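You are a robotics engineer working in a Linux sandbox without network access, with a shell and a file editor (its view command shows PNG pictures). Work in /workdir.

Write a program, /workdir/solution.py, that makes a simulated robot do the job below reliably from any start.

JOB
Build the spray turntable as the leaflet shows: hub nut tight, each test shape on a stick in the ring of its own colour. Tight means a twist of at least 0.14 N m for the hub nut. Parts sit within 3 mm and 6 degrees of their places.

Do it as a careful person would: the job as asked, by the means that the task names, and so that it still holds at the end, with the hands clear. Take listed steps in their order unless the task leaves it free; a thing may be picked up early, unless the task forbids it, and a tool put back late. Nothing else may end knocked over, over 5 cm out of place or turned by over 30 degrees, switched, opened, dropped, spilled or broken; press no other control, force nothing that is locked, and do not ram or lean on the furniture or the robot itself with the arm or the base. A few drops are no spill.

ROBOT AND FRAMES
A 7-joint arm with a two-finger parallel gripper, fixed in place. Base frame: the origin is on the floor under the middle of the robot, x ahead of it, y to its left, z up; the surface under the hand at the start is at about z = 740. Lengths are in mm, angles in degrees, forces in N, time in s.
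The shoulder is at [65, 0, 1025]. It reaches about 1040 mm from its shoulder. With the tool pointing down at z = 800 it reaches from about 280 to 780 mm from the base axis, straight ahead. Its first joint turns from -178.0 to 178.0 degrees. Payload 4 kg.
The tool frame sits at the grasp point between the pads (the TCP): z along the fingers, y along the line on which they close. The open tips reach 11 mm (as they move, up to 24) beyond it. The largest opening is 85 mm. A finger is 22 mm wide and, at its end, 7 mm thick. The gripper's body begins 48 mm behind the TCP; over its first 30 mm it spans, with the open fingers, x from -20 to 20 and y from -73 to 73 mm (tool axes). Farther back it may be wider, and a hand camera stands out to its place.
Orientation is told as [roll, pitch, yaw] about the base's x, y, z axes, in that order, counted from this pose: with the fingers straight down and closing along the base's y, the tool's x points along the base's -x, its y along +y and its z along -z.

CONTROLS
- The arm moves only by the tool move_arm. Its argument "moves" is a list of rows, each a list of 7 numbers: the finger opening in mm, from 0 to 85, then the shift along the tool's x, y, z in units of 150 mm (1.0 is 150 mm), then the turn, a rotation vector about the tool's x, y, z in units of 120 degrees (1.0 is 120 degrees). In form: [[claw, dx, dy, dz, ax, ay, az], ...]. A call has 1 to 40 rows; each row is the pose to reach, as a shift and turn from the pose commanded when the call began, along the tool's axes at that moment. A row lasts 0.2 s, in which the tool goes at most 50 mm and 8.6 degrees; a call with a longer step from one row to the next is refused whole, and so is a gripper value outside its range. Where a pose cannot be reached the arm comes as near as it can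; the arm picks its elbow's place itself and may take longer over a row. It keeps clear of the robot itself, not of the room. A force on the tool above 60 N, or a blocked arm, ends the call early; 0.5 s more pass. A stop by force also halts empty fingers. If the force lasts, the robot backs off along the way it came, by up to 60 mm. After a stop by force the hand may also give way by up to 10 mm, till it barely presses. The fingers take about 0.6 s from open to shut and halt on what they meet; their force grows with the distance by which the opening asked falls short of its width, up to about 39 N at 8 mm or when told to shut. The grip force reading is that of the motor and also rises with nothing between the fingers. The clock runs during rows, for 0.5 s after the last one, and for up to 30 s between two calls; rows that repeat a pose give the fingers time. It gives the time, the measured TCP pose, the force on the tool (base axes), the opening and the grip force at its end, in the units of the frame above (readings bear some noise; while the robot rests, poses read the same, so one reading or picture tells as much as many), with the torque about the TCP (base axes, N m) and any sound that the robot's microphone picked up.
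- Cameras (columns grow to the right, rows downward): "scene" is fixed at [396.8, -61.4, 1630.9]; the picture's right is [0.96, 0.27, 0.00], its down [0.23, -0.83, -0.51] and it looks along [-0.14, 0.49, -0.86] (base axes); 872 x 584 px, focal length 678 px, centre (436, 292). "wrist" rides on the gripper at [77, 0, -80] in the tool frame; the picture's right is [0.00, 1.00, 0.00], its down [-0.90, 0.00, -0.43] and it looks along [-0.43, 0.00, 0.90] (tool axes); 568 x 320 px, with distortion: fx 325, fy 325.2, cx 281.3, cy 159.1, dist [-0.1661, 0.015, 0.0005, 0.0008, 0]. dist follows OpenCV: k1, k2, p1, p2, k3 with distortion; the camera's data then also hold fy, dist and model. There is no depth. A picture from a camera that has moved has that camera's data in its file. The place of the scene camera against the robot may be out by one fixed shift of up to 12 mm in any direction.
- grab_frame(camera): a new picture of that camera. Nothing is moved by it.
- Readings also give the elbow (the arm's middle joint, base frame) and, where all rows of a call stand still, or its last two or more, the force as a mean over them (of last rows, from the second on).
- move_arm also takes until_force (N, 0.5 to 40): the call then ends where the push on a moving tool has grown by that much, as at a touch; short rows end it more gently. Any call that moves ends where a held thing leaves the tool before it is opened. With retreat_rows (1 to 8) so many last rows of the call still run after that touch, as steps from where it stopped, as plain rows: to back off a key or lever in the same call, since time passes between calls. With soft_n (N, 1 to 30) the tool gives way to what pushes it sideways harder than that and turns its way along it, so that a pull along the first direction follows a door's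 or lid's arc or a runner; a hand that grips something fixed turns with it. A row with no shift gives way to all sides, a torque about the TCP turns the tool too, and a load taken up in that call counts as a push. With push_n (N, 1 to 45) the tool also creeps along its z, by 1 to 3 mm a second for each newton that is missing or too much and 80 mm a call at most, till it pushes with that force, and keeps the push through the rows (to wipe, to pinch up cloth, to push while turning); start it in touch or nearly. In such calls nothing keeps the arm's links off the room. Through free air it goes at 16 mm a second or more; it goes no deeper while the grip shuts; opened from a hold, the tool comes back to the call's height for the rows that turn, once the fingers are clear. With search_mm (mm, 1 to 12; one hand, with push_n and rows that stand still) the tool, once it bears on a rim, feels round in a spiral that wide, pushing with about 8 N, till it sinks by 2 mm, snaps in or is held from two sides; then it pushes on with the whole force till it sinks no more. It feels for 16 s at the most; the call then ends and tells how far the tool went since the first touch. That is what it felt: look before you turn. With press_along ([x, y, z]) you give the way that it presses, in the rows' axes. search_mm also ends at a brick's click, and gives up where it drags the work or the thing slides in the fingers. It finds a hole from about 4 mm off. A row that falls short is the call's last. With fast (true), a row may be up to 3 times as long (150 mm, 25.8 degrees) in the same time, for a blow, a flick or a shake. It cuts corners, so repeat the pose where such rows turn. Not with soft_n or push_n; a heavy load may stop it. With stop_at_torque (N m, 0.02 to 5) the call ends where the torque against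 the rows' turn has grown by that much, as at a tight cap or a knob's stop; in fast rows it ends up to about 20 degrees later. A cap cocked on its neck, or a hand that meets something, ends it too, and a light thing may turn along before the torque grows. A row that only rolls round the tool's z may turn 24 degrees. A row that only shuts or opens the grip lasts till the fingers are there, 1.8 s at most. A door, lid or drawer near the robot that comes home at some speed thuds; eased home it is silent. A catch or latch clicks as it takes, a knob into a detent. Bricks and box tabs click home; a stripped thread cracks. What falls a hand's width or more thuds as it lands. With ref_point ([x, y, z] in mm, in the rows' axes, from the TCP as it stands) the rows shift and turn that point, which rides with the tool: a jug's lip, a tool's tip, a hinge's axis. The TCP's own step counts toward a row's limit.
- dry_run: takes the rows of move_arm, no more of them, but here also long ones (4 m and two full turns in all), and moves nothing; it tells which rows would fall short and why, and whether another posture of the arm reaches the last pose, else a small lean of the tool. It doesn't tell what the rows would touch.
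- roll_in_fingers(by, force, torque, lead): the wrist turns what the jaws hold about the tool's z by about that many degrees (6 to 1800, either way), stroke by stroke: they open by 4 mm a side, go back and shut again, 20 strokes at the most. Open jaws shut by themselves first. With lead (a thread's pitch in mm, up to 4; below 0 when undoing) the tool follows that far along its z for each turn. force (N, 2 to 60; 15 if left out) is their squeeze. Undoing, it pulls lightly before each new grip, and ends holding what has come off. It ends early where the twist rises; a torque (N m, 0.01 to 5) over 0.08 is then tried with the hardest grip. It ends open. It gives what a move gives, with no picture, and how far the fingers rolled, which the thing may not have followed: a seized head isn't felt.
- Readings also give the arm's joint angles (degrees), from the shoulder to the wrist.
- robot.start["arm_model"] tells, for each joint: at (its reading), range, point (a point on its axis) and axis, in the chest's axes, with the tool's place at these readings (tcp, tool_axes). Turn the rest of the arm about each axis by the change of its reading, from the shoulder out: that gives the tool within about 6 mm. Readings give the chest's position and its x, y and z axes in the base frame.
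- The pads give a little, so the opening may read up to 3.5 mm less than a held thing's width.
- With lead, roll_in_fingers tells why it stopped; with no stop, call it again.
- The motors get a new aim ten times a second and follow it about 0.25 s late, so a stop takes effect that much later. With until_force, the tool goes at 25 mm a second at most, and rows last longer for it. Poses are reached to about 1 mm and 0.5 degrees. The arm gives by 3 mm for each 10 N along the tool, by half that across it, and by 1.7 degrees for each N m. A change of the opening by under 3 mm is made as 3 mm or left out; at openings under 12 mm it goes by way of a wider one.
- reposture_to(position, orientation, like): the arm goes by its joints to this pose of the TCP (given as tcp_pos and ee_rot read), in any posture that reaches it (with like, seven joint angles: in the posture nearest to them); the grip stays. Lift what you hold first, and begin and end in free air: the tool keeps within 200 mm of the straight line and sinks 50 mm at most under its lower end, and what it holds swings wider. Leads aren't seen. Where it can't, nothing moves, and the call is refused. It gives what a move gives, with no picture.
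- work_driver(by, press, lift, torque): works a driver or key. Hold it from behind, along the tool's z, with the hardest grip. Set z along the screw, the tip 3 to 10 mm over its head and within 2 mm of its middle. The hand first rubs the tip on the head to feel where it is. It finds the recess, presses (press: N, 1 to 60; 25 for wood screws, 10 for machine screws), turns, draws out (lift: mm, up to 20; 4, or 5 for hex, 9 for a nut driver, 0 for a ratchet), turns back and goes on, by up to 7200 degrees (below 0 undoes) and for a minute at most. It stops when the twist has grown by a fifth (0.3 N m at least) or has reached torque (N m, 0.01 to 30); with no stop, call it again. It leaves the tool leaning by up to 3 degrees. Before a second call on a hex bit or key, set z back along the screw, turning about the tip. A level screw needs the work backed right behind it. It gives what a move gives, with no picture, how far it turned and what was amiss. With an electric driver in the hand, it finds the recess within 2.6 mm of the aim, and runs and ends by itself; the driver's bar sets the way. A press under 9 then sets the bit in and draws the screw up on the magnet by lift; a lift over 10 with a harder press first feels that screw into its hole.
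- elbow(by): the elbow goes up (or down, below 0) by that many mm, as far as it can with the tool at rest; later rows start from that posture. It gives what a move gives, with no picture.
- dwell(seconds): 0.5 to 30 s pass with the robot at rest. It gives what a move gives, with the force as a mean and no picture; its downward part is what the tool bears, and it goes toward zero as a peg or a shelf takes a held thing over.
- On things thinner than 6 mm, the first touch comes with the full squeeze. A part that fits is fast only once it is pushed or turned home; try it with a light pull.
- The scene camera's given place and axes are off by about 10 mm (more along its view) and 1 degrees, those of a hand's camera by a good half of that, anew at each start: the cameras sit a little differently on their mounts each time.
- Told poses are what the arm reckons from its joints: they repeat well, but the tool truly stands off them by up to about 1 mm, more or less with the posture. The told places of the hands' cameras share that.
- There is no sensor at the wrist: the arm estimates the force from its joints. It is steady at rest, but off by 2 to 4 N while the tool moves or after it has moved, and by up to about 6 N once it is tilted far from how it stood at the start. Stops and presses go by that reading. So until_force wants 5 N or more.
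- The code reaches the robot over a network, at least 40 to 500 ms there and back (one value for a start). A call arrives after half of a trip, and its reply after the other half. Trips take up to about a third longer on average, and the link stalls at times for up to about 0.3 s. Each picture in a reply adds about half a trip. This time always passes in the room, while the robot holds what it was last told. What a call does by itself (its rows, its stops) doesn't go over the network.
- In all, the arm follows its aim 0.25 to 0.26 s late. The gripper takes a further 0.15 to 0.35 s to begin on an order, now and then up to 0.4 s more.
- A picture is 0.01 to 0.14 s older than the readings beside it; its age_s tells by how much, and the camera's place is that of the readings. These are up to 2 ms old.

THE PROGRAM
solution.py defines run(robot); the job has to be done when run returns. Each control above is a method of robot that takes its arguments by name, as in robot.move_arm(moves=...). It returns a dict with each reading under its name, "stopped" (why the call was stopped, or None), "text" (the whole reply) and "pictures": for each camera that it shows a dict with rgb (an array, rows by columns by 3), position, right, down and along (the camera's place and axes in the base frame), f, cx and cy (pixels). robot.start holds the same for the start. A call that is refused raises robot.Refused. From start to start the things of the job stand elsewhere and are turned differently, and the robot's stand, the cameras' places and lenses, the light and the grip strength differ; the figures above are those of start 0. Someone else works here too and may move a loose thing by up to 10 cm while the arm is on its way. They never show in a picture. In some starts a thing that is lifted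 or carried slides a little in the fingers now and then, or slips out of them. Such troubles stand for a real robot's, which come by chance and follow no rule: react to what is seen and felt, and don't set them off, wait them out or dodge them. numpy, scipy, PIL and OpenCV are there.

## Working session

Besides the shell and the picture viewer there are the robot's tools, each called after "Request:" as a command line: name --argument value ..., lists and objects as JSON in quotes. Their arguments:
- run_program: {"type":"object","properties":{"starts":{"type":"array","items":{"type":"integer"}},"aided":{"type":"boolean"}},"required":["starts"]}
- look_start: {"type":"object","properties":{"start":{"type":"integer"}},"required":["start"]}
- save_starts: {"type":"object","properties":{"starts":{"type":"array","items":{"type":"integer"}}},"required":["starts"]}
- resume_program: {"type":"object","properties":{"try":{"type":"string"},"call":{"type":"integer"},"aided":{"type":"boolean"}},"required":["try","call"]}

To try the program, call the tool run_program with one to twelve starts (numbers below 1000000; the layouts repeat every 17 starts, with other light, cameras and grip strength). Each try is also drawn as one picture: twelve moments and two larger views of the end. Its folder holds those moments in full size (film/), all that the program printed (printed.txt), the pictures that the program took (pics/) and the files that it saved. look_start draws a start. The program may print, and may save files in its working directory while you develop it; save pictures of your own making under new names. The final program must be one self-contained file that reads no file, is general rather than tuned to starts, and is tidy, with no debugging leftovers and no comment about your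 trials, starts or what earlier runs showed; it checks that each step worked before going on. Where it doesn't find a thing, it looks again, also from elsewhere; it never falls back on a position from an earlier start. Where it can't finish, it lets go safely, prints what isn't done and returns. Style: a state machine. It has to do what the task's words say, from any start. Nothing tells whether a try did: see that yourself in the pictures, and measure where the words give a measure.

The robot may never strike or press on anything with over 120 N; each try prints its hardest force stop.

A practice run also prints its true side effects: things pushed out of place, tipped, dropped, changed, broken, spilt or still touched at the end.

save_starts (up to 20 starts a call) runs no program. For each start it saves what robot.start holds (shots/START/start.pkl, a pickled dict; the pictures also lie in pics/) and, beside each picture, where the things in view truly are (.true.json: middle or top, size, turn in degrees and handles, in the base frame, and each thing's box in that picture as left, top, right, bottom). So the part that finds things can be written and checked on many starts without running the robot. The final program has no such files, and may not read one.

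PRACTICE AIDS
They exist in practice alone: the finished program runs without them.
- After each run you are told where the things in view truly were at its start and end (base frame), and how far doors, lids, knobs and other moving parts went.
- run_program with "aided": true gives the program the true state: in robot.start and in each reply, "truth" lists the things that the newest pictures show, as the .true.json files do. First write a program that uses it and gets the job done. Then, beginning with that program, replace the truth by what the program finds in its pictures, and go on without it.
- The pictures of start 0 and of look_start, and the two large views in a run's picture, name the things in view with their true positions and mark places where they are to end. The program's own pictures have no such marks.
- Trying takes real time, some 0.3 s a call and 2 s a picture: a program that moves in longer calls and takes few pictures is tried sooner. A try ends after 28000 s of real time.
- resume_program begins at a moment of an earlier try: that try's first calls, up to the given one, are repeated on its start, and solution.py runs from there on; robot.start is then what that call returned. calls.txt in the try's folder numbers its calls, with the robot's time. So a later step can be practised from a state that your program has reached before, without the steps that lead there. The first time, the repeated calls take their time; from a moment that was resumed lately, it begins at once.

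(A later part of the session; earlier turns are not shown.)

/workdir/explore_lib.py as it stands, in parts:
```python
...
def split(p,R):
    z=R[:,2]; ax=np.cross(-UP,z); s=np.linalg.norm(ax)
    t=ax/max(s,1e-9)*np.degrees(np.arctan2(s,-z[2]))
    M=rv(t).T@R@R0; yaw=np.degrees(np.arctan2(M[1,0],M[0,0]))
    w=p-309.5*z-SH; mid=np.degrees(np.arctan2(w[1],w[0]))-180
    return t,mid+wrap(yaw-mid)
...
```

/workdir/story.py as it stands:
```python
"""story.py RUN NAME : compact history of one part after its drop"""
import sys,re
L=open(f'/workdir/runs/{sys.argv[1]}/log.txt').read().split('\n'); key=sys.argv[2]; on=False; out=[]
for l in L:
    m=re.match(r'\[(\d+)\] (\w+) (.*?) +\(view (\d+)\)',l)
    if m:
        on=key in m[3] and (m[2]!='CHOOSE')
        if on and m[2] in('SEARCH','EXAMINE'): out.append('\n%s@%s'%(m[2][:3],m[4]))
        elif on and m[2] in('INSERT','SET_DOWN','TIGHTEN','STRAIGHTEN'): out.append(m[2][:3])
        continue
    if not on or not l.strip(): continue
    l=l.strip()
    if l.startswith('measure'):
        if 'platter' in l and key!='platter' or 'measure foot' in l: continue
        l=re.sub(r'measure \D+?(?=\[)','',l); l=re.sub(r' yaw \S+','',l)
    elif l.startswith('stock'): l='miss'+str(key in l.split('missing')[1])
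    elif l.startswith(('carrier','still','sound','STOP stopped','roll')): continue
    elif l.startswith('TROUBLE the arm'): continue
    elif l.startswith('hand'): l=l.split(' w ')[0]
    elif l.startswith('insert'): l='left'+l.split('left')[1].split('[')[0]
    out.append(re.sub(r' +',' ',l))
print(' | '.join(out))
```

```bash
cd /workdir; grep -h elbow runs/031_start10/log.txt | head -8 | cut -c1-200; grep -c elbow runs/031_start*/log.txt | tr '\n' ' '; python - <<'E'
import numpy as np,glob
for f in sorted(glob.glob('runs/031_start*/joints.txt')):
    J=np.array([[float(x) for x in l.split()[2:]] for l in open(f) if l.split()[1]=='move_arm'])
    print(f[5:17],len(J),'min',J.min(0).round(),'max',J.max(0).round(),'|J3|>45: %.2f'%np.mean(abs(J[:,2])>45))
E
for s in 10 13 7 1 2 8; do echo "== $s $(tail -1 runs/031_start$s/log.txt)"; tail -30 runs/031_start$s/log.txt | grep -A20 REVIEW | grep "seat" | cut -c1-100;  grep -c "SEARCH" runs/031_start$s/log.txt; grep "seat .*False" runs/031_start$s/log.txt; done; python story.py 031_start6 "green shape" | head -3 | cut -c1-400;  python story.py 031_start14 "for the yellow" | cut -c1-500
```

```text
  elbow [109.2, 57.1, 54.5, 66.2, -8.2, 71.7, -86.9] > [95.8, 49.8, 21.1, 65.6, 19.8, 73.2, -105.3] 2.0 [ 0.3 -0.3 -0.1] None
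  elbow [55.2, 58.6, -36.1, 58.5, 29.9, 64.8, -16.3] > [66.6, 54.0, -6.8, 59.3, 2.0, 61.0, -1.2] 2.0999999999999943 [-0.3  0.1  0. ] None
  elbow [69.2, 49.8, 35.7, 82.2, -46.0, 35.1, -68.9] > [62.3, 47.3, 22.6, 81.8, -29.7, 30.4, -80.1] 1.5 [0.3 0.1 0.2] None
  elbow [16.6, 52.7, -37.0, 80.1, 47.2, 33.9, 70.7] > [26.0, 48.2, -18.0, 80.6, 20.7, 27.5, 89.2] 1.7999999999999545 [ 0.1 -0.2  0.1] None
runs/031_start1/log.txt:12 runs/031_start10/log.txt:4 runs/031_start13/log.txt:2 runs/031_start14/log.txt:21 runs/031_start2/log.txt:7 runs/031_start6/log.txt:64 runs/031_start7/log.txt:4 runs/031_start8/log.txt:11 031_start1/j 418 min [   7.    7.  -71.   13.  -93.   -2. -171.] max [112.  74.  51. 132.  51. 100. 128.] |J3|>45: 0.02
031_start10/ 363 min [  -2.   13.  -37.   13.  -46.   24. -167.] max [110.  78.  56. 108.  47.  97. 108.] |J3|>45: 0.01
031_start13/ 320 min [  -1.    7.  -46.   12.  -46.   18. -167.] max [110.  78.  55. 124.  51. 105. 105.] |J3|>45: 0.01
031_start14/ 354 min [ -24.    7.  -74.   15.  -93.   24. -159.] max [111.  74.  38. 133.  65.  97. 132.] |J3|>45: 0.04
031_start2/j 306 min [ -23.    9.  -42.   19.  -38.    7. -158.] max [ 79.  79.  44. 121.  52. 104.  97.] |J3|>45: 0.00
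031_start6/j 473 min [ -19.    7.  -73.   12.  -62.   13. -114.] max [108.  80.  57. 126. 101.  91. 144.] |J3|>45: 0.14
031_start7/j 349 min [   9.    8.  -50.   15.  -38.   18. -160.] max [109.  77.  43. 121.  57. 104. 100.] |J3|>45: 0.01
031_start8/j 343 min [  28.    8.  -54.   17.  -52.   17. -170.] max [114.  75.  48. 127.  93. 110. 128.] |J3|>45: 0.03
== 10 real 1393 s
  seat green shape False [-0.   0.6 -0.5] [5.  0.1 0.4]
  seat blue shape False [0.9 0.2 0.1] [ 3.5 -3.4 -0.8]
  seat red shape True [-0.4  0.4  0.2] [ 2.3  0.5 -0.1]
  seat yellow shape True [-0.6  0.8  0.6] [ 0.6 -0.8  0.2]
  seat green shape True [-0.3  0.2 -0. ] [ 4.1  0.6 -0.2]
  seat blue shape True [0.6 0.1 0.3] [ 1.8 -3.7 -0.2]
  seat red shape True [-0.5  0.4  0.1] [ 1.7 -0.1 -0.3]
  seat yellow shape True [-0.8  0.6  0.7] [ 1.7 -1.2 -0. ]
0
  seat hub nut False [-0.2 -0.1 -0.9] [ 3.8  3.2 -1.2]
  seat hub nut False [-0.2 -0.1 -0.9] [3.  3.9 0.2]
  seat green shape False [ 0.1  0.3 -0.4] [4.6 0.1 0.2]
  seat blue shape False [0.6 0.  0.3] [ 2.  -4.2 -0.1]
  seat green shape False [-0.2  0.3 -0.2] [ 4.7  0.6 -0.2]
  seat green shape False [-0.   0.6 -0.5] [5.  0.1 0.4]
  seat blue shape False [0.9 0.2 0.1] [ 3.5 -3.4 -0.8]
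== 13 real 1205 s
  seat green shape True [ 0.7  0.2 -0. ] [ 2.6 -0.7  1.5]
  seat blue shape True [-0.2  0.5  0.3] [ 1.1  0.  -0.1]
  seat red shape True [-0.2  0.1  0.4] [ 2.2  0.5 -0.3]
  seat yellow shape True [-0.4  0.1  0.2] [ 0.4 -0.4  0.2]
0
== 7 real 1267 s
  seat green shape True [-0.5  1.   0. ] [ 2.6  0.9 -0.9]
  seat blue shape True [-0.4  0.3  0.2] [ 1.6 -0.2  0.3]
  seat red shape True [0.1 0.1 0.5] [ 2.3 -0.6  0.3]
  seat yellow shape True [-0.4  0.5  0.8] [ 0.2 -0.2  0.1]
0
  seat blue shape False [-3.   4.5  0.4] [8.1 2.  3. ]
  seat green shape False [-0.4  0.6 -0.1] [-4.3  1.2  1.1]
== 1 real 1591 s
  seat green shape True [-0.3  0.6  0.2] [ 1.   0.4 -0.1]
  seat blue shape True [0.  0.7 0.2] [1.8 0.5 0.1]
  seat red shape True [-0.1 -0.1  1.1] [1.  0.1 0.4]
  seat yellow shape True [-1.8  0.2  0.9] [-0.1 -1.5  0.1]
1
  seat yellow shape False [-3.  -0.9  0.8] [ 2.  -5.7  0.1]
  seat green shape False [-0.6  0.2  0.5] [-5.1 -0.2  0.4]
== 2 real 1262 s
  seat green shape True [0.3 0.9 0.4] [1.4 0.2 1.2]
  seat blue shape True [-0.   0.6 -0.1] [ 2.9  0.  -0. ]
  seat red shape True [-0.2  0.2  0.1] [ 1.3  0.2 -0.5]
  seat yellow shape True [-0.4  0.5  0.3] [ 1.9 -0.5 -0.6]
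0
  seat green shape False [ 1.1  0.2 -0.3] [ 4.6  1.9 -1.3]
== 8 real 1367 s
  seat green shape True [-0.7  0.7  0.3] [-0.6  0.2  0.8]
  seat blue shape True [-0.4  0.4 -0. ] [1.7 0.1 0.2]
  seat red shape True [-0.5  0.5  0.3] [ 0.9 -0.6 -0.3]
  seat yellow shape True [-1.5  0.4  0.5] [ 1.5 -0.8  0.7]
0

EXA@79 | [420.3 567.8 820.6] tilt 2.2 0.89 0.82 0.79 err [ 0.3 -0.2 0.6] tilt 2 | [773.3 345.1 757. ] tilt 54.8 0.89 0.81 0.90 err [ 0.3 0.1 -0. ] tilt 53 | TROUBLE no grasp reaches it | 
SEA@85 | elbow [63.2, 61.1, 47.4, 72.9, -16.6, 31.0, -113.9] > [47.7, 54.4, 13.4, 72.2, 36.7, 34.5, -150.6] 3.0 [-0.5 -0.3 0.3] None | elbow [33.5, 38.0, -35.6, 67.6, 32.2, 57.1, -25.8] > [44.6, 34.4, -13.0, 68.1, 13.8, 53.4, -14.7] 2.2000000000000455 [0.3 0.1 0.3] None | elbow [-0.9, 71.4, -68.4, 63.4, 14.2, 62.5, -0.8] > [21.5, 54.5, -4.1, 64.8, -48.5, 73.5, 35.0] 3.800000000000182 [ 0.2 0.3 -0.

EXA@71 | [559.4 343.6 785.3] tilt 0.4 0.70 0.76 0.76 err [0.4 0.6 0.3] tilt 0 | plan seat w 12 lean 0 > 2 hold [0. 0. 0.] | [559.3 343.7 785.3] tilt 0.3 0.70 0.75 0.76 0.63 err [0.3 0.7 0.3] tilt 0 | width 11.7 | 
SEA@75 | elbow [-3.1, 67.2, -67.8, 78.4, 10.9, 57.2, 2.0] > [22.5, 48.1, -7.3, 79.7, -46.8, 70.0, 42.6] 3.3999999999999773 [-0.3 -0.2 0. ] None | missTrue | 
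SEA@87 | elbow [-2.9, 66.5, -66.3, 78.4, 9.1, 57.1, 3.8] > [20.3, 48.5, -11.2, 79.6, -44.2, 68.5, 41.5] 3.2999999999999545 [-0.2 0.4 0.5] None | missFalse | 
EXA@99 | [345.7 755.9 801.5] tilt 98.2 0.25 0.18 0.38 err [ 91.7 157.9 -15.5] tilt 2 | 
SEA@102 | elbow [-3.4, 67.9, -68.9, 78.4, 12.3, 57.3, 0.9] > [18.4, 49.0, -14.9, 79.5, -41.7, 67.1, 39.3] 3.2999999999999545 [-0.6 0.6 0.3] None | elbow [-16.5, 50.8, -39.4, 132.2, -91.4, 35.9, 130.0] > [13.0, 41.9, 1.8, 133.3, -93.3, 66.3, 128.0] 2.599999999999909 [0. 0.2 0.2] None | missTrue | 
SEA@114 | elbow [-3.6, 68.0, -69.3, 78.6, 12.9, 57.3, 0.7] > [17.3, 49.2, -16.9, 79.5, -40.2, 66.3, 38.6] 3.2000000000000455 [0.4 0.4 0.3] None | elbow [-17.8, 51.7, -41.6, 132.2, -91.1, 33.8, 129.7] > [3.0, 42.8, -11.7, 132.9, -92.7, 57.1, 128.4] 2.2000000000000455 [0. 0. 0.1] None | missTrue | 
SEA@126 | elbow [-2.7, 66.4, -66.2, 78.3, 8.9, 57.2, 3.5] > [20.2, 48.6, -11.6, 79.5, -43.9, 68.5, 40.8] 3.300000000000182 [-0.1 0.1 0.1] None | missTrue | 
SEA@138 | elbow [-4.3, 71.1, -74.4, 78.3, 19.2, 58.6, -3.7] > [17.9, 49.1, -15.7, 79.4, -41.0, 66.9, 39.3] 3.6000000000001364 [-0.3 0.2 0.3] None | elbow [-17.0, 51.0, -40.3, 132.4, -91.9, 35.1, 130.1] > [10.3, 41.9, -1.8, 133.4, -93.5, 63.9, 128.2] 2.5 [-0.1 0.1 0. ] None | missTrue | 
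SEA@150 | elbow [-4.0, 68.8, -70.8, 78.8, 14.7, 57.3, -0.6] > [25.2, 47.8, -2.3, 79.9, -50.2, 72.2, 44.6] 3.7000000000000455 [-0.9 0.5 0.5] None | missTrue | 
SEA@162 | elbow [-2.6, 65.4, -64.6, 78.8, 6.8, 56.5, 5.2] > [25.1, 47.7, -2.5, 80.2, -50.1, 71.8, 44.9] 3.400000000000091 [-0.1 0.3 0.3] None | missTrue | 
SEA@174 | elbow [-4.5, 70.6, -73.8, 78.7, 18.6, 58.0, -3.2] > [20.1, 48.5, -11.6, 79.8, -44.1, 68.1, 41.3] 3.599999999999909 [-0.2 0.6 0.5] None | missTrue | 
SEA@186 | elbow [-3.6, 68.6, -70.1, 78.3, 13.8, 57.7, 0.0] > [17.4, 49.2, -16.7, 79.4, -40.3, 66.5, 38.6] 3.2999999999999545 [0.1 0. 0.3] None | elbow [-18.2, 51.8, -42.1, 132.4, -91.9, 33.5, 130.5] > [0.4, 43.3, -15.2, 133.1, -93.0, 54.8, 129.0] 2.099999999999909 [-0.1 0.2 0.1] None | missTrue | 
SEA@198 | elbow [-2.5, 65.6, -64.6, 78.4, 6.8, 56.9, 5.3] > [15.8, 49.7, -19.6, 79.4, -38.4, 65.5, 37.5] 3.0 [-0.2 0.1 0.3] None | elbow [-23.8, 57.3, -51.8, 132.4, -92.6, 23.9, 132.3] > [0.6, 43.3, -14.9, 133.2, -93.3, 55.0, 129.3] 2.5 [ 0.1 -0.3 -0.2] None | missTrue | 
SEA@210 | elbow [-4.4, 71.0, -74.4, 78.4, 19.2, 58.4, -4.2] > [17.5, 49.1, -16.4, 79.5, -40.6, 66.5, 38.6] 3.5 [0. 0. 0.2] None | elbow [-18.0, 51.7, -41.9, 132.2, -91.3, 33.5, 129.9] > [3.3, 42.8, -11.3, 133.0, -92.8, 57.4, 128.5] 2.2000000000000455 [0. 0.1 0. ] None | missTrue | real 2071 sException ignored on flushing sys.stdout:
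BrokenPipeError: [Errno 32] Broken pipe
```

```bash
cd /workdir; ls; wc -l src/*; cat build.sh; ls runs | tail -30; df -h . | tail -1
```

```text
arm2.py
build.sh
collect.py
dev.py
drops.py
explore_lib.py
fitshape.py
lib.py
lst.py
mont.py
pics
pr.sh
rs.py
runs
shots
solution.py
src
start0
stickset.py
story.py
sv.py
t1.py
t2.py
t3.py
t4.py
t5.py
t6.py
t7.py
t8.py
t9.py
tplan.py
tsearch.py
v
vis.py
  261 src/a_base.py
  156 src/b_view.py
  151 src/c_parts.py
  127 src/d_fit.py
  162 src/e_world.py
  168 src/f_find.py
  214 src/g_cell.py
  417 src/h_job.py
 1656 total
#!/bin/bash
cd /workdir
if [ "$1" = final ]; then cat src/[a-y]_*.py | grep -v '#DEV' > solution.py; else cat src/[a-y]_*.py dev.py $1 > solution.py; fi
python -c "import ast;ast.parse(open('/workdir/solution.py').read())"; wc -l solution.py
021_start0
022_start0
023_start0
024_start0
025_start0
026_start0
026_start1
026_start11
026_start2
026_start6
026_start9
027_start9
028_start9
029_start9
030_start1
030_start10
030_start12
030_start3
030_start4
030_start5
030_start7
030_start8
031_start1
031_start10
031_start13
031_start14
031_start2
031_start6
031_start7
031_start8
/dev/vda        252G  4.0G   78G   5% /
```

```bash
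cd /workdir; cat src/a_base.py src/b_view.py
```

```text
"""Builds the spray turntable.

The scene camera finds the board, the wrist camera is calibrated on the foot, and every part is then
measured by fitting its outline to close views. Lengths are in mm, angles in degrees, poses 4 x 4.
"""
from dataclasses import dataclass, field
from functools import lru_cache, partial
from itertools import chain, islice, product

import cv2
import numpy as np
from scipy.interpolate import PchipInterpolator
from scipy.ndimage import binary_opening, gaussian_filter1d, map_coordinates
from scipy.optimize import least_squares
from scipy.spatial.transform import Rotation

X, Y, Z = np.eye(3)
DOWN = np.diag([-1.0, 1.0, -1.0, 1.0])
TABLE = 740.0


class Trouble(Exception):
    """A step did not work."""


def require(condition, complaint):
    if not condition:
        raise Trouble(complaint)


# ---------------------------------------------------------------- geometry

def shift(p):
    T = np.eye(4)
    T[:3, 3] = p
    return T


def turn(vector):
    T = np.eye(4)
    T[:3, :3] = cv2.Rodrigues(np.radians(np.asarray(vector, float)))[0]
    return T


def turn_of(T):
    return Rotation.from_matrix(T[:3, :3]).as_rotvec(degrees=True)


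def inv(T):
    return np.linalg.inv(T)


def put(T, points):
    return points @ T[:3, :3].T + T[:3, 3]


def spot(T):
    return T[:3, 3]


def moved_to(T, p):
    return shift(p - spot(T)) @ T


def turn_about(point, vector):
    return shift(point) @ turn(vector) @ shift(-point)


def flat(v):
    return v * (1, 1, 0)


def norm(v):
    return np.linalg.norm(v, axis=-1)


def unit(v):
    return v / np.maximum(norm(v), 1e-9)[..., None]


def wrap(angle):
    return (angle + 180) % 360 - 180


def bearing_of(v):
    return np.degrees(np.arctan2(v[1], v[0]))


def angle_between(a, b):
    return np.degrees(np.arccos(np.clip(unit(a) @ unit(b), -1, 1)))


def swing(a, b):
    """The least turn that takes direction a to direction b."""
    return turn(unit(np.cross(a, b)) * angle_between(a, b))


def tilt_of(T):
    return angle_between(T[:3, 2], Z)


def pairwise(items):
    return zip(items, items[1:])


def circle(radius, z=0.0, count=72):
    a = np.arange(count) * 2 * np.pi / count
    return np.c_[radius * np.cos(a), radius * np.sin(a), np.full(count, z)]


def box(low, high, pitch=np.inf):
    """Points on the faces of a box."""
    axes = [np.linspace(a, b, max(1, int(np.ceil((b - a) / pitch))) + 1) for a, b in zip(low, high)]
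    points = np.stack(np.meshgrid(*axes), -1).reshape(-1, 3)
    return points[(np.isclose(points, low) | np.isclose(points, high)).any(1)]


# ---------------------------------------------------------------- the arm

SHOULDER = np.array([60.0, 0.0, 1024.8])
UPPER_ARM, FOREARM, WRIST_TO_TCP = 420.75, 314.3, 309.5


def wrist_of(tool):
    return spot(tool) - WRIST_TO_TCP * tool[:3, 2]


def reachable(tool):
    """Whether the arm takes this pose with its elbow up and ahead, clear of its own mast and with every joint off its ends."""
    w = wrist_of(tool) - SHOULDER
    bend = (w @ w - UPPER_ARM ** 2 - FOREARM ** 2) / (2 * UPPER_ARM * FOREARM)
    if not (-0.7 < bend < 0.98 and -90 < bearing_of(w) < 110):
        return False
    bend = np.arccos(bend)
    pitch = angle_between(w, Z) - bearing_of((UPPER_ARM + FOREARM * np.cos(bend), FOREARM * np.sin(bend)))
    M = (turn(bearing_of(w) * Z) @ turn((pitch + np.degrees(bend)) * Y)).T @ tool
    twist, fold, roll = bearing_of(M[:2, 2]), angle_between(M[:3, 2], Z), bearing_of([M[2, 0], -M[2, 1]])
    return pitch > 6 and abs(twist) < 100 and 14 < fold < 112 and abs(roll) < 160


def lean_and_yaw(tool):
    """The tool's attitude as a lean from straight down and a yaw within half a turn of the wrist's middle."""
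    lean = swing(-Z, tool[:3, 2])
    middle = bearing_of(wrist_of(tool) - SHOULDER) - 180
    return turn_of(lean), middle + wrap(bearing_of((lean.T @ tool @ DOWN)[:2, 0]) - middle)


def between(start, end, step=35.0, straight=True):
    """Poses from start to end; the TCP goes straight, or else the wrist does, which keeps it within reach."""
    (lean0, yaw0), (lean1, yaw1) = lean_and_yaw(start), lean_and_yaw(end)
    lever = 0.0 if straight else WRIST_TO_TCP
    p0, p1 = (spot(T) - lever * T[:3, 2] for T in (start, end))
    length = norm(p1 - p0) + lever * np.radians(norm(lean1 - lean0))
    count = int(np.ceil(max(1, length / step, (norm(lean1 - lean0) + abs(yaw1 - yaw0)) / 7)))
    poses = []
    for k in np.arange(1, count + 1) / count:
        T = turn(lean0 + k * (lean1 - lean0)) @ turn((yaw0 + k * (yaw1 - yaw0)) * Z) @ DOWN
        poses.append(shift(p0 + k * (p1 - p0) + lever * T[:3, 2]) @ T)
    return poses


def tip_reach(opening):
    """How far the fingertips stand out beyond the TCP."""
    return np.sqrt(57.15 ** 2 - (opening / 2 - 5.3) ** 2) - 32.4


def finger_boxes(opening):
    tip, inner = tip_reach(opening), opening / 2
    parts = [(11, inner, inner + 7.5, tip - 8, tip), (11, inner, inner + 14, tip - 38, tip - 8),
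             (20, inner, inner + 31, tip - 62, tip - 38), (20, 12, max(inner + 31, 65), -95, tip - 62)]
    return [((-x, min(s * a, s * b), low), (x, max(s * a, s * b), high)) for x, a, b, low, high in parts for s in (-1, 1)]


HAND_BODY = np.vstack([box((62, -17, -118), (100, 17, -75), 8), box((35, -50, -175), (80, 50, -135), 12),
                       box((-58, -18, -125), (-38, 18, -75), 8), box((-24, -40, -90), (24, 40, -48), 8)]
                      + [circle(42 if z > -140 else 50, z, 28) for z in range(-90, -370, -20)])


@lru_cache(maxsize=64)
def hand_points(*openings):
    fingers = [box(low, high, 4 if high[2] > -10 else 8) for opening in openings for low, high in finger_boxes(opening)]
    return np.vstack([HAND_BODY] + fingers)


class Arm:
    """Moves the tool along lists of poses. Rows count from the commanded pose, which a Kalman filter keeps track of."""

    def __init__(self, robot):
        self.robot = robot
        self.opening = 85.0
        self.take(robot.start)
        self.restart()

    def take(self, reply):
        self.reply = reply
        self.width = reply["width"]
        self.tool = shift(reply["tcp_pos"])
        self.tool[:3, :3] = Rotation.from_euler("xyz", reply["ee_rot"], degrees=True).as_matrix()
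        self.tool = self.tool @ DOWN

    def restart(self):
        self.aim = self.tool.copy()
        self.doubt = np.diag([1.0] * 3 + [0.3] * 3) ** 2

    def correct(self, travel):
        spread = np.eye(6)
        spread[:3, 3:] = np.radians(np.cross(np.eye(3), travel)).T
        self.doubt = spread @ self.doubt @ spread.T + np.diag([0.05] * 3 + [0.01] * 3) ** 2
        gain = self.doubt @ np.linalg.inv(self.doubt + np.diag([0.5] * 3 + [0.2] * 3) ** 2)
        change = gain @ np.r_[spot(self.tool) - spot(self.aim), turn_of(self.tool @ self.aim.T)]
        self.doubt -= gain @ self.doubt
        self.aim = moved_to(turn(change[3:]) @ self.aim, spot(self.aim) + change[:3])

    def follow(self, poses, free=True, **options):
        """Returns whether the last pose was reached. With free, nothing is expected to push the tool off its aim."""
        poses = list(poses) + [poses[-1]]
        while poses:
            steps = [inv(self.aim) @ T for T in poses[:40]]
            steps = steps[:next((k for k, T in enumerate(steps) if norm(turn_of(T)) > 150), 40)]
            rows = [[float(v) for v in (self.opening, *spot(T) / 150, *turn_of(T) / 120)] for T in steps]
            self.take(self.robot.move_arm(moves=rows, **options))
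            end, poses = poses[len(steps) - 1], poses[len(steps):]
            travel = spot(end) - spot(self.aim)
            if self.reply["stopped"] and "until_force" in options and norm(turn_of(steps[-1])) < 3:
                along = unit(travel)
                self.aim = shift(along * (along @ (spot(self.tool) - spot(self.aim)))) @ self.aim
                self.doubt[:3, :3] += np.outer(along, along)
                return False
            if self.reply["stopped"] or "out of reach" in self.reply["text"]:
                dev_log('  STOP', self.reply['stopped'], [l for l in self.reply['text'].split('\n') if 'reach' in l or 'joint angles' in l], 'to', spot(end), lean_and_yaw(end))  #DEV
                self.restart()
                return False
            self.aim = end
            if free and norm(travel) > 8:
                self.correct(travel)
        return True

    def line(self, end, step=35.0, **options):
        return self.follow(between(self.aim, end, step), **options)

    def feel(self, end, step=5.0, force=9.0):
        """A straight move that ends at a touch, which counts only when felt twice at one place. Returns the way left."""
        left = np.inf
        while not self.line(end, step, free=False, until_force=force):
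            before, left = left, norm(spot(end) - spot(self.aim))
            if before - left < 0.8:
                return left
            step = min(step, 1.5)
        return 0.0

    def lift_elbow(self):
        """Brings the elbow back up once it has wandered sideways."""
        if abs(self.reply["joint angles"][2]) > 35:
            before = self.reply  #DEV
            self.take(self.robot.elbow(by=250))
            dev_log('  elbow', before['joint angles'], '>', self.reply['joint angles'], self.reply['t'] - before['t'], np.subtract(self.reply['tcp_pos'], before['tcp_pos']), self.reply['stopped'])  #DEV

    def grip(self, opening):
        self.opening = float(np.clip(opening, 0, 85))
        self.follow([self.aim] * 4, free=False)
        return self.width


# ---------------------------------------------------------------- pictures

WRIST_CAMERA = np.array([[0, -0.9027, -0.4303, 77], [1, 0, 0, 0], [0, -0.4303, 0.9027, -80], [0, 0, 0, 1.0]])
BOARD_COLOUR = np.array([152.0, 132.0, 105.0])
CELL = 1.5


@dataclass
class Camera:
    """What has been learnt about a camera: its error on the mount and the gains that make its colours standard."""
    name: str
    error: np.ndarray = field(default_factory=lambda: np.zeros(6))
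    gains: np.ndarray = field(default_factory=lambda: np.ones(3))


class View:
    """One picture with the geometry of its camera."""

    def __init__(self, camera, picture, tool, width):
        self.camera, self.raw, self.width = camera, picture["rgb"], width
        self.matrix = np.array([[picture["f"], 0, picture["cx"]], [0, picture.get("fy", picture["f"]), picture["cy"]], [0, 0, 1]])
        self.distortion = np.array(picture.get("dist", np.zeros(5)), float)
        self.told = shift(picture["position"])
        self.told[:3, :3] = Rotation.from_matrix(np.array([picture[k] for k in ("right", "down", "along")]).T).as_matrix()
        self.tool = tool
        if camera.name == "wrist":
            self.tool = moved_to(self.told @ inv(WRIST_CAMERA), spot(tool))
            self.told = self.tool @ WRIST_CAMERA
        self.refresh()

    def aim(self, error):
        self.pose = self.told @ shift(error[:3]) @ turn(error[3:])

    def refresh(self):
        self.aim(self.camera.error)
        self.rgb = (self.raw * self.camera.gains).astype(np.float32)
        self.smooth = cv2.GaussianBlur(self.rgb, (0, 0), 0.7)
        self.hide([])

    def hide(self, solids):
        """Leaves the fingers and these convex solids out of what the picture shows."""
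        if self.camera.name == "wrist":
            solids = solids + [put(self.tool, np.clip(box(*ends, 20), (-99, -99, -60), 99)) for ends in finger_boxes(self.width)]
        self.clear = np.ones(self.raw.shape[:2], np.uint8)
        for solid in solids:
            if ((solid - spot(self.pose)) @ self.pose[:3, 2]).min() > 0:
                cv2.fillConvexPoly(self.clear, cv2.convexHull(np.int32(self.pixels(solid))), 0)
        self.clear = cv2.erode(self.clear, np.ones((5, 5)))

    def pixels(self, points):
        q = (points - spot(self.pose)) @ self.pose[:3, :3]
        q = q[..., :2] / np.maximum(q[..., 2:], 1e-3)
        q = q / np.maximum(norm(q) / 1.45, 1)[..., None]
        x, y, rr = q[..., 0], q[..., 1], (q * q).sum(-1)
        k1, k2, p1, p2, k3 = self.distortion
        gain = 1 + rr * (k1 + rr * (k2 + rr * k3))
        q = np.stack([x * gain + 2 * p1 * x * y + p2 * (rr + 2 * x * x), y * gain + 2 * p2 * x * y + p1 * (rr + 2 * y * y)], -1)
        return q * np.diag(self.matrix)[:2] + self.matrix[:2, 2]

    def shows(self, pixels):
        return map_coordinates(self.clear, [pixels[..., 1], pixels[..., 0]], order=0) > 0

    def sample(self, points):
        """The colours where a grid of points appears, and which of the points are in sight."""
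        pixels = self.pixels(points).astype(np.float32)
        return (cv2.remap(self.rgb, pixels, None, cv2.INTER_LINEAR, borderMode=cv2.BORDER_REPLICATE),
                cv2.remap(self.clear, pixels, None, cv2.INTER_NEAREST) > 0)

    def plan(self, z):
        """The picture as a map of the level z: its points, their colours, and how steeply each is seen."""
        distance = (self.pose[2, 3] - z) / -self.pose[2, 2]
        half = np.full(2, min(1.1 * distance, 450))
        points = level_grid(shift(put(self.pose, distance * Z)), -half, half, z, CELL)
        rgb, seen = self.sample(points)
        return points, rgb, seen * unit(spot(self.pose) - points)[..., 2]


def level_grid(frame, low, high, z, cell):
    """A level grid of points over a rectangle in the frame's x and y."""
    u, v = np.meshgrid(np.arange(low[0], high[0], cell), np.arange(low[1], high[1], cell))
    points = put(frame, np.dstack([u, v, 0 * u]))
    points[..., 2] = z
    return points


def smear(image, kernel):
    return cv2.filter2D(np.float32(image), -1, np.float32(kernel), borderType=cv2.BORDER_CONSTANT)


def offsets(reach, cell):
    """The offsets of a kernel's cells from its middle, as complex numbers."""
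    steps = np.arange(-int(reach / cell), int(reach / cell) + 1) * cell
    return steps + 1j * steps[:, None]


def ring_mean(image, inner, outer, cell=CELL):
    radius = np.abs(offsets(outer, cell))
    kernel = (radius >= inner) & (radius <= outer)
    return smear(image, kernel / kernel.sum())


def roundness(rgb, radius):
    """The share of a circle about each cell that lies on edges which run along it."""
    slope = (cv2.Sobel(rgb, -1, 1, 0) + 1j * cv2.Sobel(rgb, -1, 0, 1)) / 8
    edges = (slope ** 2).sum(-1)
    edges /= np.abs(edges) + 40
    at = offsets(radius + 5, CELL)
    kernel = np.exp(-((np.abs(at) - radius) / 1.8) ** 2 + 2j * np.angle(at))
    return np.maximum(smear(edges.real, kernel.real) + smear(edges.imag, kernel.imag), 0) / np.abs(kernel).sum()


def best_turn(score, angles):
    """For each cell, the best of the scores at these angles, and that angle."""
    scores = np.array([score(a) for a in angles], np.float32)
    return scores.max(0), np.array(angles)[scores.argmax(0)]


def patch_cue(mask, patch, reach, angles):
    """How well the mask fills a patch and leaves its border empty, and which way the patch then lies."""
    def score(a):
        at = offsets(reach, CELL) * np.exp(-1j * np.radians(a))
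        inside = patch(at.real, at.imag, 0)
        border = patch(at.real, at.imag, 10) & ~inside
        return smear(mask, inside / inside.sum() - border / border.sum())

    return best_turn(score, angles)


def ramp(value, zero, one):
    return np.clip((value - zero) / (one - zero), 0, 1)


def warmth(rgb):
    return np.log((rgb[..., 0] + 4) / (rgb[..., 2] + 4))


def vividness(rgb):
    return np.ptp(rgb, axis=-1) / (rgb.max(-1) + 20)


def brown(rgb):
    share = (rgb[..., 1] - rgb[..., 2]) / np.maximum(rgb[..., 0] - rgb[..., 2], 1)
    return ramp(warmth(rgb), 0.15, 0.3) * ramp(warmth(rgb), 1.0, 0.8) * ramp(share, 0.05, 0.2) * ramp(share, 1.3, 1.1)


def grey(rgb):
    return ramp(vividness(rgb), 0.22, 0.14)


def painted(rgb, colour):
    """How surely each pixel has one of the four paints."""
    hue, spread, least = {"green": (135, 25, 0.25), "blue": (225, 18, 0.25), "red": (357, 12, 0.4), "yellow": (49, 8, 0.36)}[colour]
    off = np.abs(wrap(cv2.cvtColor(rgb, cv2.COLOR_RGB2HSV)[..., 0] - hue))
    return ramp(off, 1.5 * spread, spread) * ramp(vividness(rgb), least - 0.05, least + 0.05)
```

```bash
cd /workdir; cat src/c_parts.py src/d_fit.py
```

```text
# ---------------------------------------------------------------- the parts

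def lathe(*profile):
    return np.vstack([circle(radius, z) for radius, z in profile])


def shape_solids():
    """A test shape as convex slices and its boss; the nose points along x and the origin is under the boss."""
    knots = [-34, -33, -30, -26, -20, -13, -8, -4, 0, 5, 12, 20, 26, 30, 33, 34]
    width = PchipInterpolator(knots, [0, 4.1, 10.3, 13.5, 16.1, 17, 16.7, 16.3, 16.2, 16.4, 17, 16.1, 13.5, 10.2, 4, 0])
    height = PchipInterpolator(knots, [0, 4.8, 10.6, 13, 15.9, 19.8, 22, 22.1, 20.7, 17.9, 14.2, 11.9, 9.9, 8, 2.5, 0])
    a = np.pi / 2 * (1 - np.cos(np.linspace(0, np.pi, 25)))
    across, up = np.sign(np.cos(a)) * np.abs(np.cos(a)) ** 0.61, np.abs(np.sin(a)) ** 0.61
    stations = -34 * np.cos(np.linspace(0, np.pi, 45))
    return [np.vstack([np.c_[x + 0 * a, width(x) * across, 12 + height(x) * up] for x in stations if low < x < high])
            for low, high in ((-35, 3), (-1, 13), (9, 35))] + [lathe((7, 0), (7.7, 0.7), (7.7, 12.5))]


def dark(rgb):
    return -rgb.mean(-1)


def plain(rgb):
    return rgb


HUES = {
    "green": lambda rgb: rgb[..., 1] - rgb[..., 0],
    "blue": lambda rgb: rgb[..., 2] - rgb[..., 0],
    "red": lambda rgb: rgb[..., 0] - rgb[..., 1],
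    "yellow": lambda rgb: np.minimum(rgb[..., 0], 1.15 * rgb[..., 1]) - rgb[..., 2],
}
RINGS = {colour: put(turn(a * Z), 62 * X + 14 * Z) for colour, a in zip(HUES, (45, 135, 225, 315))}


def block(half_length, half_width):
    return lambda x, y, grown: (np.abs(x) < half_length + grown) & (np.abs(y) < half_width + 0.7 * grown)


def bearing_cue(rgb):
    light = rgb.mean(-1)
    hole = ramp(ring_mean(light, 0, 5) / (ring_mean(light, 9, 18) + 1), 1.0, 0.8)
    return roundness(rgb, 20.8) * ring_mean(grey(rgb), 9, 18) * hole, 0


def washer_cue(rgb):
    brass = np.maximum(ramp(warmth(rgb), 0.55, 0.8), ramp(rgb[..., 1], 200, 220) * ramp(warmth(rgb), 0.05, 0.15))
    return roundness(rgb, 15.8) * ring_mean(brass, 7, 13) * ramp(roundness(rgb, 4.5), 0.1, 0.3), 0


def nut_cue(rgb):
    black = grey(rgb) * ramp(rgb.mean(-1), 125, 95)
    on_its_side, angle = patch_cue(black, block(8, 15), 27, range(0, 180, 20))
    return np.maximum(roundness(rgb, 16.3) * ring_mean(black, 0, 13), 0.3 * on_its_side), angle


def platter_cue(rgb):
    rings = {colour: ring_mean(painted(rgb, colour), 8, 17) for colour in RINGS}

    def score(a):
        steps = {colour: np.int32(np.round(put(turn(a * Z), at)[1::-1] / CELL)) for colour, at in RINGS.items()}
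        return ramp(sum(np.roll(rings[colour], -steps[colour], (0, 1)) for colour in RINGS), 1.5, 4)

    return best_turn(score, range(0, 360, 5))


def shape_cue(rgb, colour):
    def oval(x, y, grown):
        return np.abs(x / (33 + grown)) ** 3 + np.abs(y / (16 + grown)) ** 3 < 1

    return patch_cue(painted(rgb, colour), oval, 46, range(0, 180, 15))


@dataclass
class Grip:
    """A way to hold a part: the pads shut to its width along one of the axes, with their centre on the point hold,
    and must cover a share of the contact points by the bite. It serves for seating up to a tilt from the part's own axis.
    The fingertips keep the clearance above what is under them."""
    width: float
    hold: np.ndarray
    contact: np.ndarray
    share: float
    axes: list
    seating_tilt: float = -1.0
    penalty: float = 0.0
    bite: float = 0.4
    clearance: float = 1.0


def round_grip(width, hold, low, high, share, seating_tilt=55, **more):
    return Grip(width, hold * Z, np.linspace(low * Z, high * Z, 21), share, circle(1, count=24), seating_tilt, **more)


@dataclass(eq=False)
class Kind:
    """A kind of part: convex solids, the channel in which their outline stands out above the height sharp_from,
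    flat marks with channels of their own, the cue that finds it, its grips and the rolls and pitches in which it rests.
    Overturned, it is righted by way of the halfway rolls, each with the height from which it is let go.
    Seated, it reaches entry mm over or into its carrier."""
    solids: list
    channel: callable = None
    marks: list = field(default_factory=list)
    sharp_from: float = -np.inf
    cue: callable = None
    grips: list = field(default_factory=list)
    rests: tuple = ((0, 0),)
    halfway: tuple = ()
    entry: float = 0.0
    round: bool = True

    def __post_init__(self):
        self.points = np.vstack(self.solids)
        self.middle = (self.points.min(0) + self.points.max(0)) / 2
        self.radius = norm(self.points[:, :2]).max()
        self.bulk = np.vstack([self.points[::3] * (k, k, 1) for k in np.linspace(1, 0, int(self.radius / 15) + 2)])


FOOT = Kind([lathe((70, 0), (70, 10))], HUES["blue"], sharp_from=9.9)
SPINDLE = [lathe((50, 0), (50, 14)), lathe((28, 0), (28, 17)), lathe((6, 0), (6, 80))]
BEARING = Kind([lathe((21, 0), (21, 12))], marks=[(circle(20.8, 11.3), plain)], cue=bearing_cue,
               grips=[round_grip(41.6, 9.5, 1, 11, 0.5)], entry=63)
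PLATTER = Kind([lathe((90, 0), (90, 14)), lathe((20, 14), (20, 36))], cue=platter_cue,
               marks=[(circle(18.7) + RINGS[colour], hue) for colour, hue in HUES.items()],
               grips=[round_grip(39.5, 24, 15, 35, 0.6)], entry=51)
PLATTER_TOP = np.vstack([circle(radius, 14, int(2.4 * radius)) for radius in np.arange(89, 15, -2.5)])
WASHER = Kind([lathe((16, 0), (16, 3))], marks=[(circle(15.75, 2.3), plain)], cue=washer_cue,
              grips=[round_grip(31, 6.5, 0.3, 2.5, 0.8, 15, clearance=-0.9), round_grip(31, 5, 1, 2.5, 0.8, penalty=40, clearance=-0.9)], entry=14)
NUT = Kind([lathe((15.6, 0), (15.85, 12), (15.1, 13.9), (11, 17))], dark, cue=nut_cue,
           grips=[round_grip(31.7, 11, 2, 13, 0.5, 0.1)], rests=((0, 0), (180, 0), (0, 90)), halfway=((90, 0),), entry=11)
STICK = Kind([lathe((6, 0), (6, 60), (4.8, 61.7)), lathe((2.7, 61.7), (2.7, 78.2))], plain, sharp_from=20,
             marks=[(circle(3, 61.7), plain), (circle(2.4, 78.2), plain)], rests=((0, 90),), entry=12,
             grips=[round_grip(12, hold, 4, 58, 0.12, penalty=abs(hold - 45), bite=1.5, clearance=0.2) for hold in (45, 53, 33)]
             + [round_grip(12, 14, 4, 58, 0.12, -1, penalty=30, bite=1.5, clearance=0.2)])
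SHAPE_GRIPS = [Grip(34, 13.5 * Z, np.linspace(13 * Z - 9 * X, 13 * Z + 9 * X, 21), 0.9, [Y, -Y], 27),
               Grip(68, 14 * Z, np.array([13 * Z]), 1.0, [X, -X], bite=4.5)]
SHAPE_RESTS = ((0, 0), (0, -24), (53, 0), (-53, 0), (110, 5), (-110, 5), (165, 20), (-165, 20))
SHAPE_MASS_CENTRE = np.array([-2.0, 0.0, 19.5])
SHAPES = {colour: Kind(shape_solids(), hue, cue=partial(shape_cue, colour=colour), grips=SHAPE_GRIPS,
                       rests=SHAPE_RESTS, halfway=((53, 0), (57, 8), (57, 16), (105, 0)), entry=12, round=False)
          for colour, hue in HUES.items()}

BOARD_HALF = np.array([420.0, 175.0])
BOARD_TOP = TABLE + 6
BOARD_RIM = np.vstack([np.linspace(a, b, 20, endpoint=False) for a, b in pairwise(
    np.array([(1, 1, 0), (-1, 1, 0), (-1, -1, 0), (1, -1, 0), (1, 1, 0)]) * (*BOARD_HALF, 0))])
BOARD = Kind([np.vstack([BOARD_RIM, BOARD_RIM - 6 * Z])], marks=[(BOARD_RIM, lambda rgb: rgb[..., 0] - rgb[..., 2])])
RACK_HOLES = [shift((u, 90, 0)) for u in (187, 242, 297, 352)]
FIXTURES = ([box((170, 75, 0), (370, 105, 14)), box((-242, -125, 0), (-228, -111, 8))]
            + [lathe((3, 0), (3, 14)) + (u, v, 0) for u in (207.5, 335) for v in (-8, -92)])


# ---------------------------------------------------------------- fitting outlines

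def loop_samples(view, T, loop, spacing):
    """Points along a closed loop on a part, with their pixels and outward normals."""
    loop = np.vstack([loop, loop[:1]])
    along = np.r_[0, np.cumsum(norm(np.diff(view.pixels(put(T, loop)), axis=0)))]
    count = int(np.clip(along[-1] / spacing, 12, 240))
    points = np.c_[tuple(np.interp((np.arange(count) + 0.5) * along[-1] / count, along, values) for values in loop.T)]
    pixels = view.pixels(put(T, points))
    normals = unit(np.roll(pixels, -1, 0) - np.roll(pixels, 1, 0))[:, ::-1] * (1, -1)
    return points, pixels, normals * np.sign(((pixels - pixels.mean(0)) * normals).sum())


def within(hull, pixels):
    sides = unit(np.roll(hull, -1, 0) - hull)[:, ::-1] * (1, -1)
    sides *= np.sign(((hull - hull.mean(0)) * sides).sum())
    return (pixels @ sides.T - (hull * sides).sum(1)).max(1) < -0.15


def outline(view, T, kind, spacing):
    """For each channel, the points, pixels and normals of the part's outlines that are in sight."""
    rims = [solid[cv2.convexHull(np.float32(view.pixels(put(T, solid))), returnPoints=False)[:, 0]] for solid in kind.solids]
    loops = [(rim, kind.channel, [other for other in rims if other is not rim]) for rim in rims if kind.channel]
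    if (spot(view.pose) - spot(T)) @ T[:3, 2] > 0:
        loops += [(mark, channel, [rim for rim in rims[1:] if rim[:, 2].max() > mark[0, 2]]) for mark, channel in kind.marks]
    for loop, channel, covers in loops:
        points, pixels, normals = loop_samples(view, T, loop, spacing)
        keep = view.shows(pixels + 3 * normals) & view.shows(pixels - 3 * normals)
        keep &= (points[:, 2] >= kind.sharp_from) | (T[2, 2] < 0.7)
        for cover in covers:
            keep &= ~within(view.pixels(put(T, cover)), pixels)
        if keep.any():
            yield channel, points[keep], pixels[keep], normals[keep]


def find_edges(view, channel, pixels, normals, reach):
    """How far out along each normal the channel falls most steeply, and by how much per pixel."""
    steps = np.arange(-reach - 2, reach + 2.01, 0.25)
    grid = np.float32(pixels[:, None] + normals[:, None] * steps[:, None])
    profile = channel(cv2.remap(view.smooth, grid, None, cv2.INTER_LINEAR, borderMode=cv2.BORDER_REPLICATE))
    fall = -4 * gaussian_filter1d(profile, 2.4, axis=1, order=1, mode="nearest")
    fall = norm(fall) / 1.7 if fall.ndim == 3 else fall
    peaks = (fall > np.roll(fall, 1, 1)) & (fall >= np.roll(fall, -1, 1)) & (np.abs(steps) <= reach)
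    best = np.clip((peaks * fall * np.exp(-(steps / reach) ** 2)).argmax(1), 1, len(steps) - 2)
    rows = np.arange(len(best))
    before, top, after = fall[rows, best - 1], fall[rows, best], fall[rows, best + 1]
    offset = steps[best] + 0.125 * np.clip((before - after) / np.minimum(before - 2 * top + after, -1e-6), -1, 1)
    return offset, top * peaks[rows, best]


class Match:
    """The edges that one view shows near a part's outline."""

    def __init__(self, view, T, kind, reach, spacing=3.0):
        rows = [np.zeros((0, 8))]
        for channel, points, pixels, normals in outline(view, T, kind, spacing):
            offset, strength = find_edges(view, channel, pixels, normals, reach)
            rows.append(np.c_[points, pixels + offset[:, None] * normals, normals, ramp(strength, 1.5, 6)])
        self.view = view
        self.points, self.edges, self.normals, weights = np.split(np.vstack(rows), (3, 5, 7), axis=1)
        self.weights = weights[:, 0]

    def gaps(self, T):
        return ((self.edges - self.view.pixels(put(T, self.points))) * self.normals).sum(1)


def agreement(kind, views, T):
    """The share of the outline that lies on edges of the pictures."""
    matches = [Match(view, T, kind, 3.0) for view in views]
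    hits = np.concatenate([m.weights * np.exp(-(m.gaps(T) / 1.5) ** 2) for m in matches])
    return hits.sum() / max(len(hits), 20)


def nudged(T, change, centre):
    return shift(centre + change[:3]) @ turn(change[3:]) @ shift(-centre) @ T


def fit(kind, views, T, freedom, reaches=(8, 5, 3, 2, 2), axes=np.eye(3)):
    """Moves a part onto its outlines. The freedom is how far it may be off in shifts along and turns about the axes."""
    basis = (np.kron(np.eye(2), axes) * freedom)[:, np.array(freedom) > 0]
    start, centre, x = T, put(T, kind.middle), np.zeros(basis.shape[1])
    for reach in reaches:
        matches = [Match(view, T, kind, reach, max(3.0, 0.7 * reach)) for view in views]
        strength = np.concatenate([m.weights for m in matches])

        def gaps(x):
            T = nudged(start, basis @ x, centre)
            return np.concatenate([m.gaps(T) for m in matches])

        slopes = np.array([gaps(x + 1e-3 * step) - gaps(x - 1e-3 * step) for step in np.eye(len(x))]).T / 2e-3
        for scale in (reach, reach / 2, reach / 4):
            error = gaps(x)
            weighted = slopes.T * strength / (1 + (error / scale) ** 2) / (reach / 2) ** 2
            x = x - np.linalg.solve(weighted @ slopes + np.eye(len(x)), weighted @ error + x)
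        T = nudged(start, basis @ x, centre)
    return T


def best_fit(kind, views, starts, freedom):
    """The pose that agrees best with the views, from several first guesses."""
    def score(T):
        return -agreement(kind, views, T)

    rough = sorted((fit(kind, views, T, freedom, (8, 5, 3)) for T in starts), key=score)
    return min((fit(kind, views, T, freedom, (4, 3, 2, 2)) for T in rough[:4]), key=score)


def calibrate(views, foot):
    """Finds the wrist camera's error on its mount together with the foot's place."""
    doubt = np.array([6, 6, 6, 0.7, 0.7, 0.7, 30, 30, 0.3, 0.3])
    seen = [fit(FOOT, [view], foot, (30, 30, 15, 0, 0, 0), (25, 18, 12, 8, 4, 2)) for view in views]
    matches = [Match(view, T, FOOT, 2.0) for view, T in zip(views, seen)]

    def misfit(x):
        for view in views:
            view.aim(x[:6])
        return np.concatenate([m.weights * (m.gaps(shift(x[6:9]) @ foot) - x[9]) for m in matches])

    x = np.zeros(10)
    for scale in (5.0, 0.5, 0.5):
        x = least_squares(lambda x: np.r_[misfit(x) / 3, 0.3 * x / doubt], x, loss="soft_l1", f_scale=scale).x
        misfit(x)
        matches = [Match(view, shift(x[6:9]) @ foot, FOOT, 2.5) for view in views]
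    views[0].camera.error = x[:6]
    return shift(x[6:9]) @ foot
```

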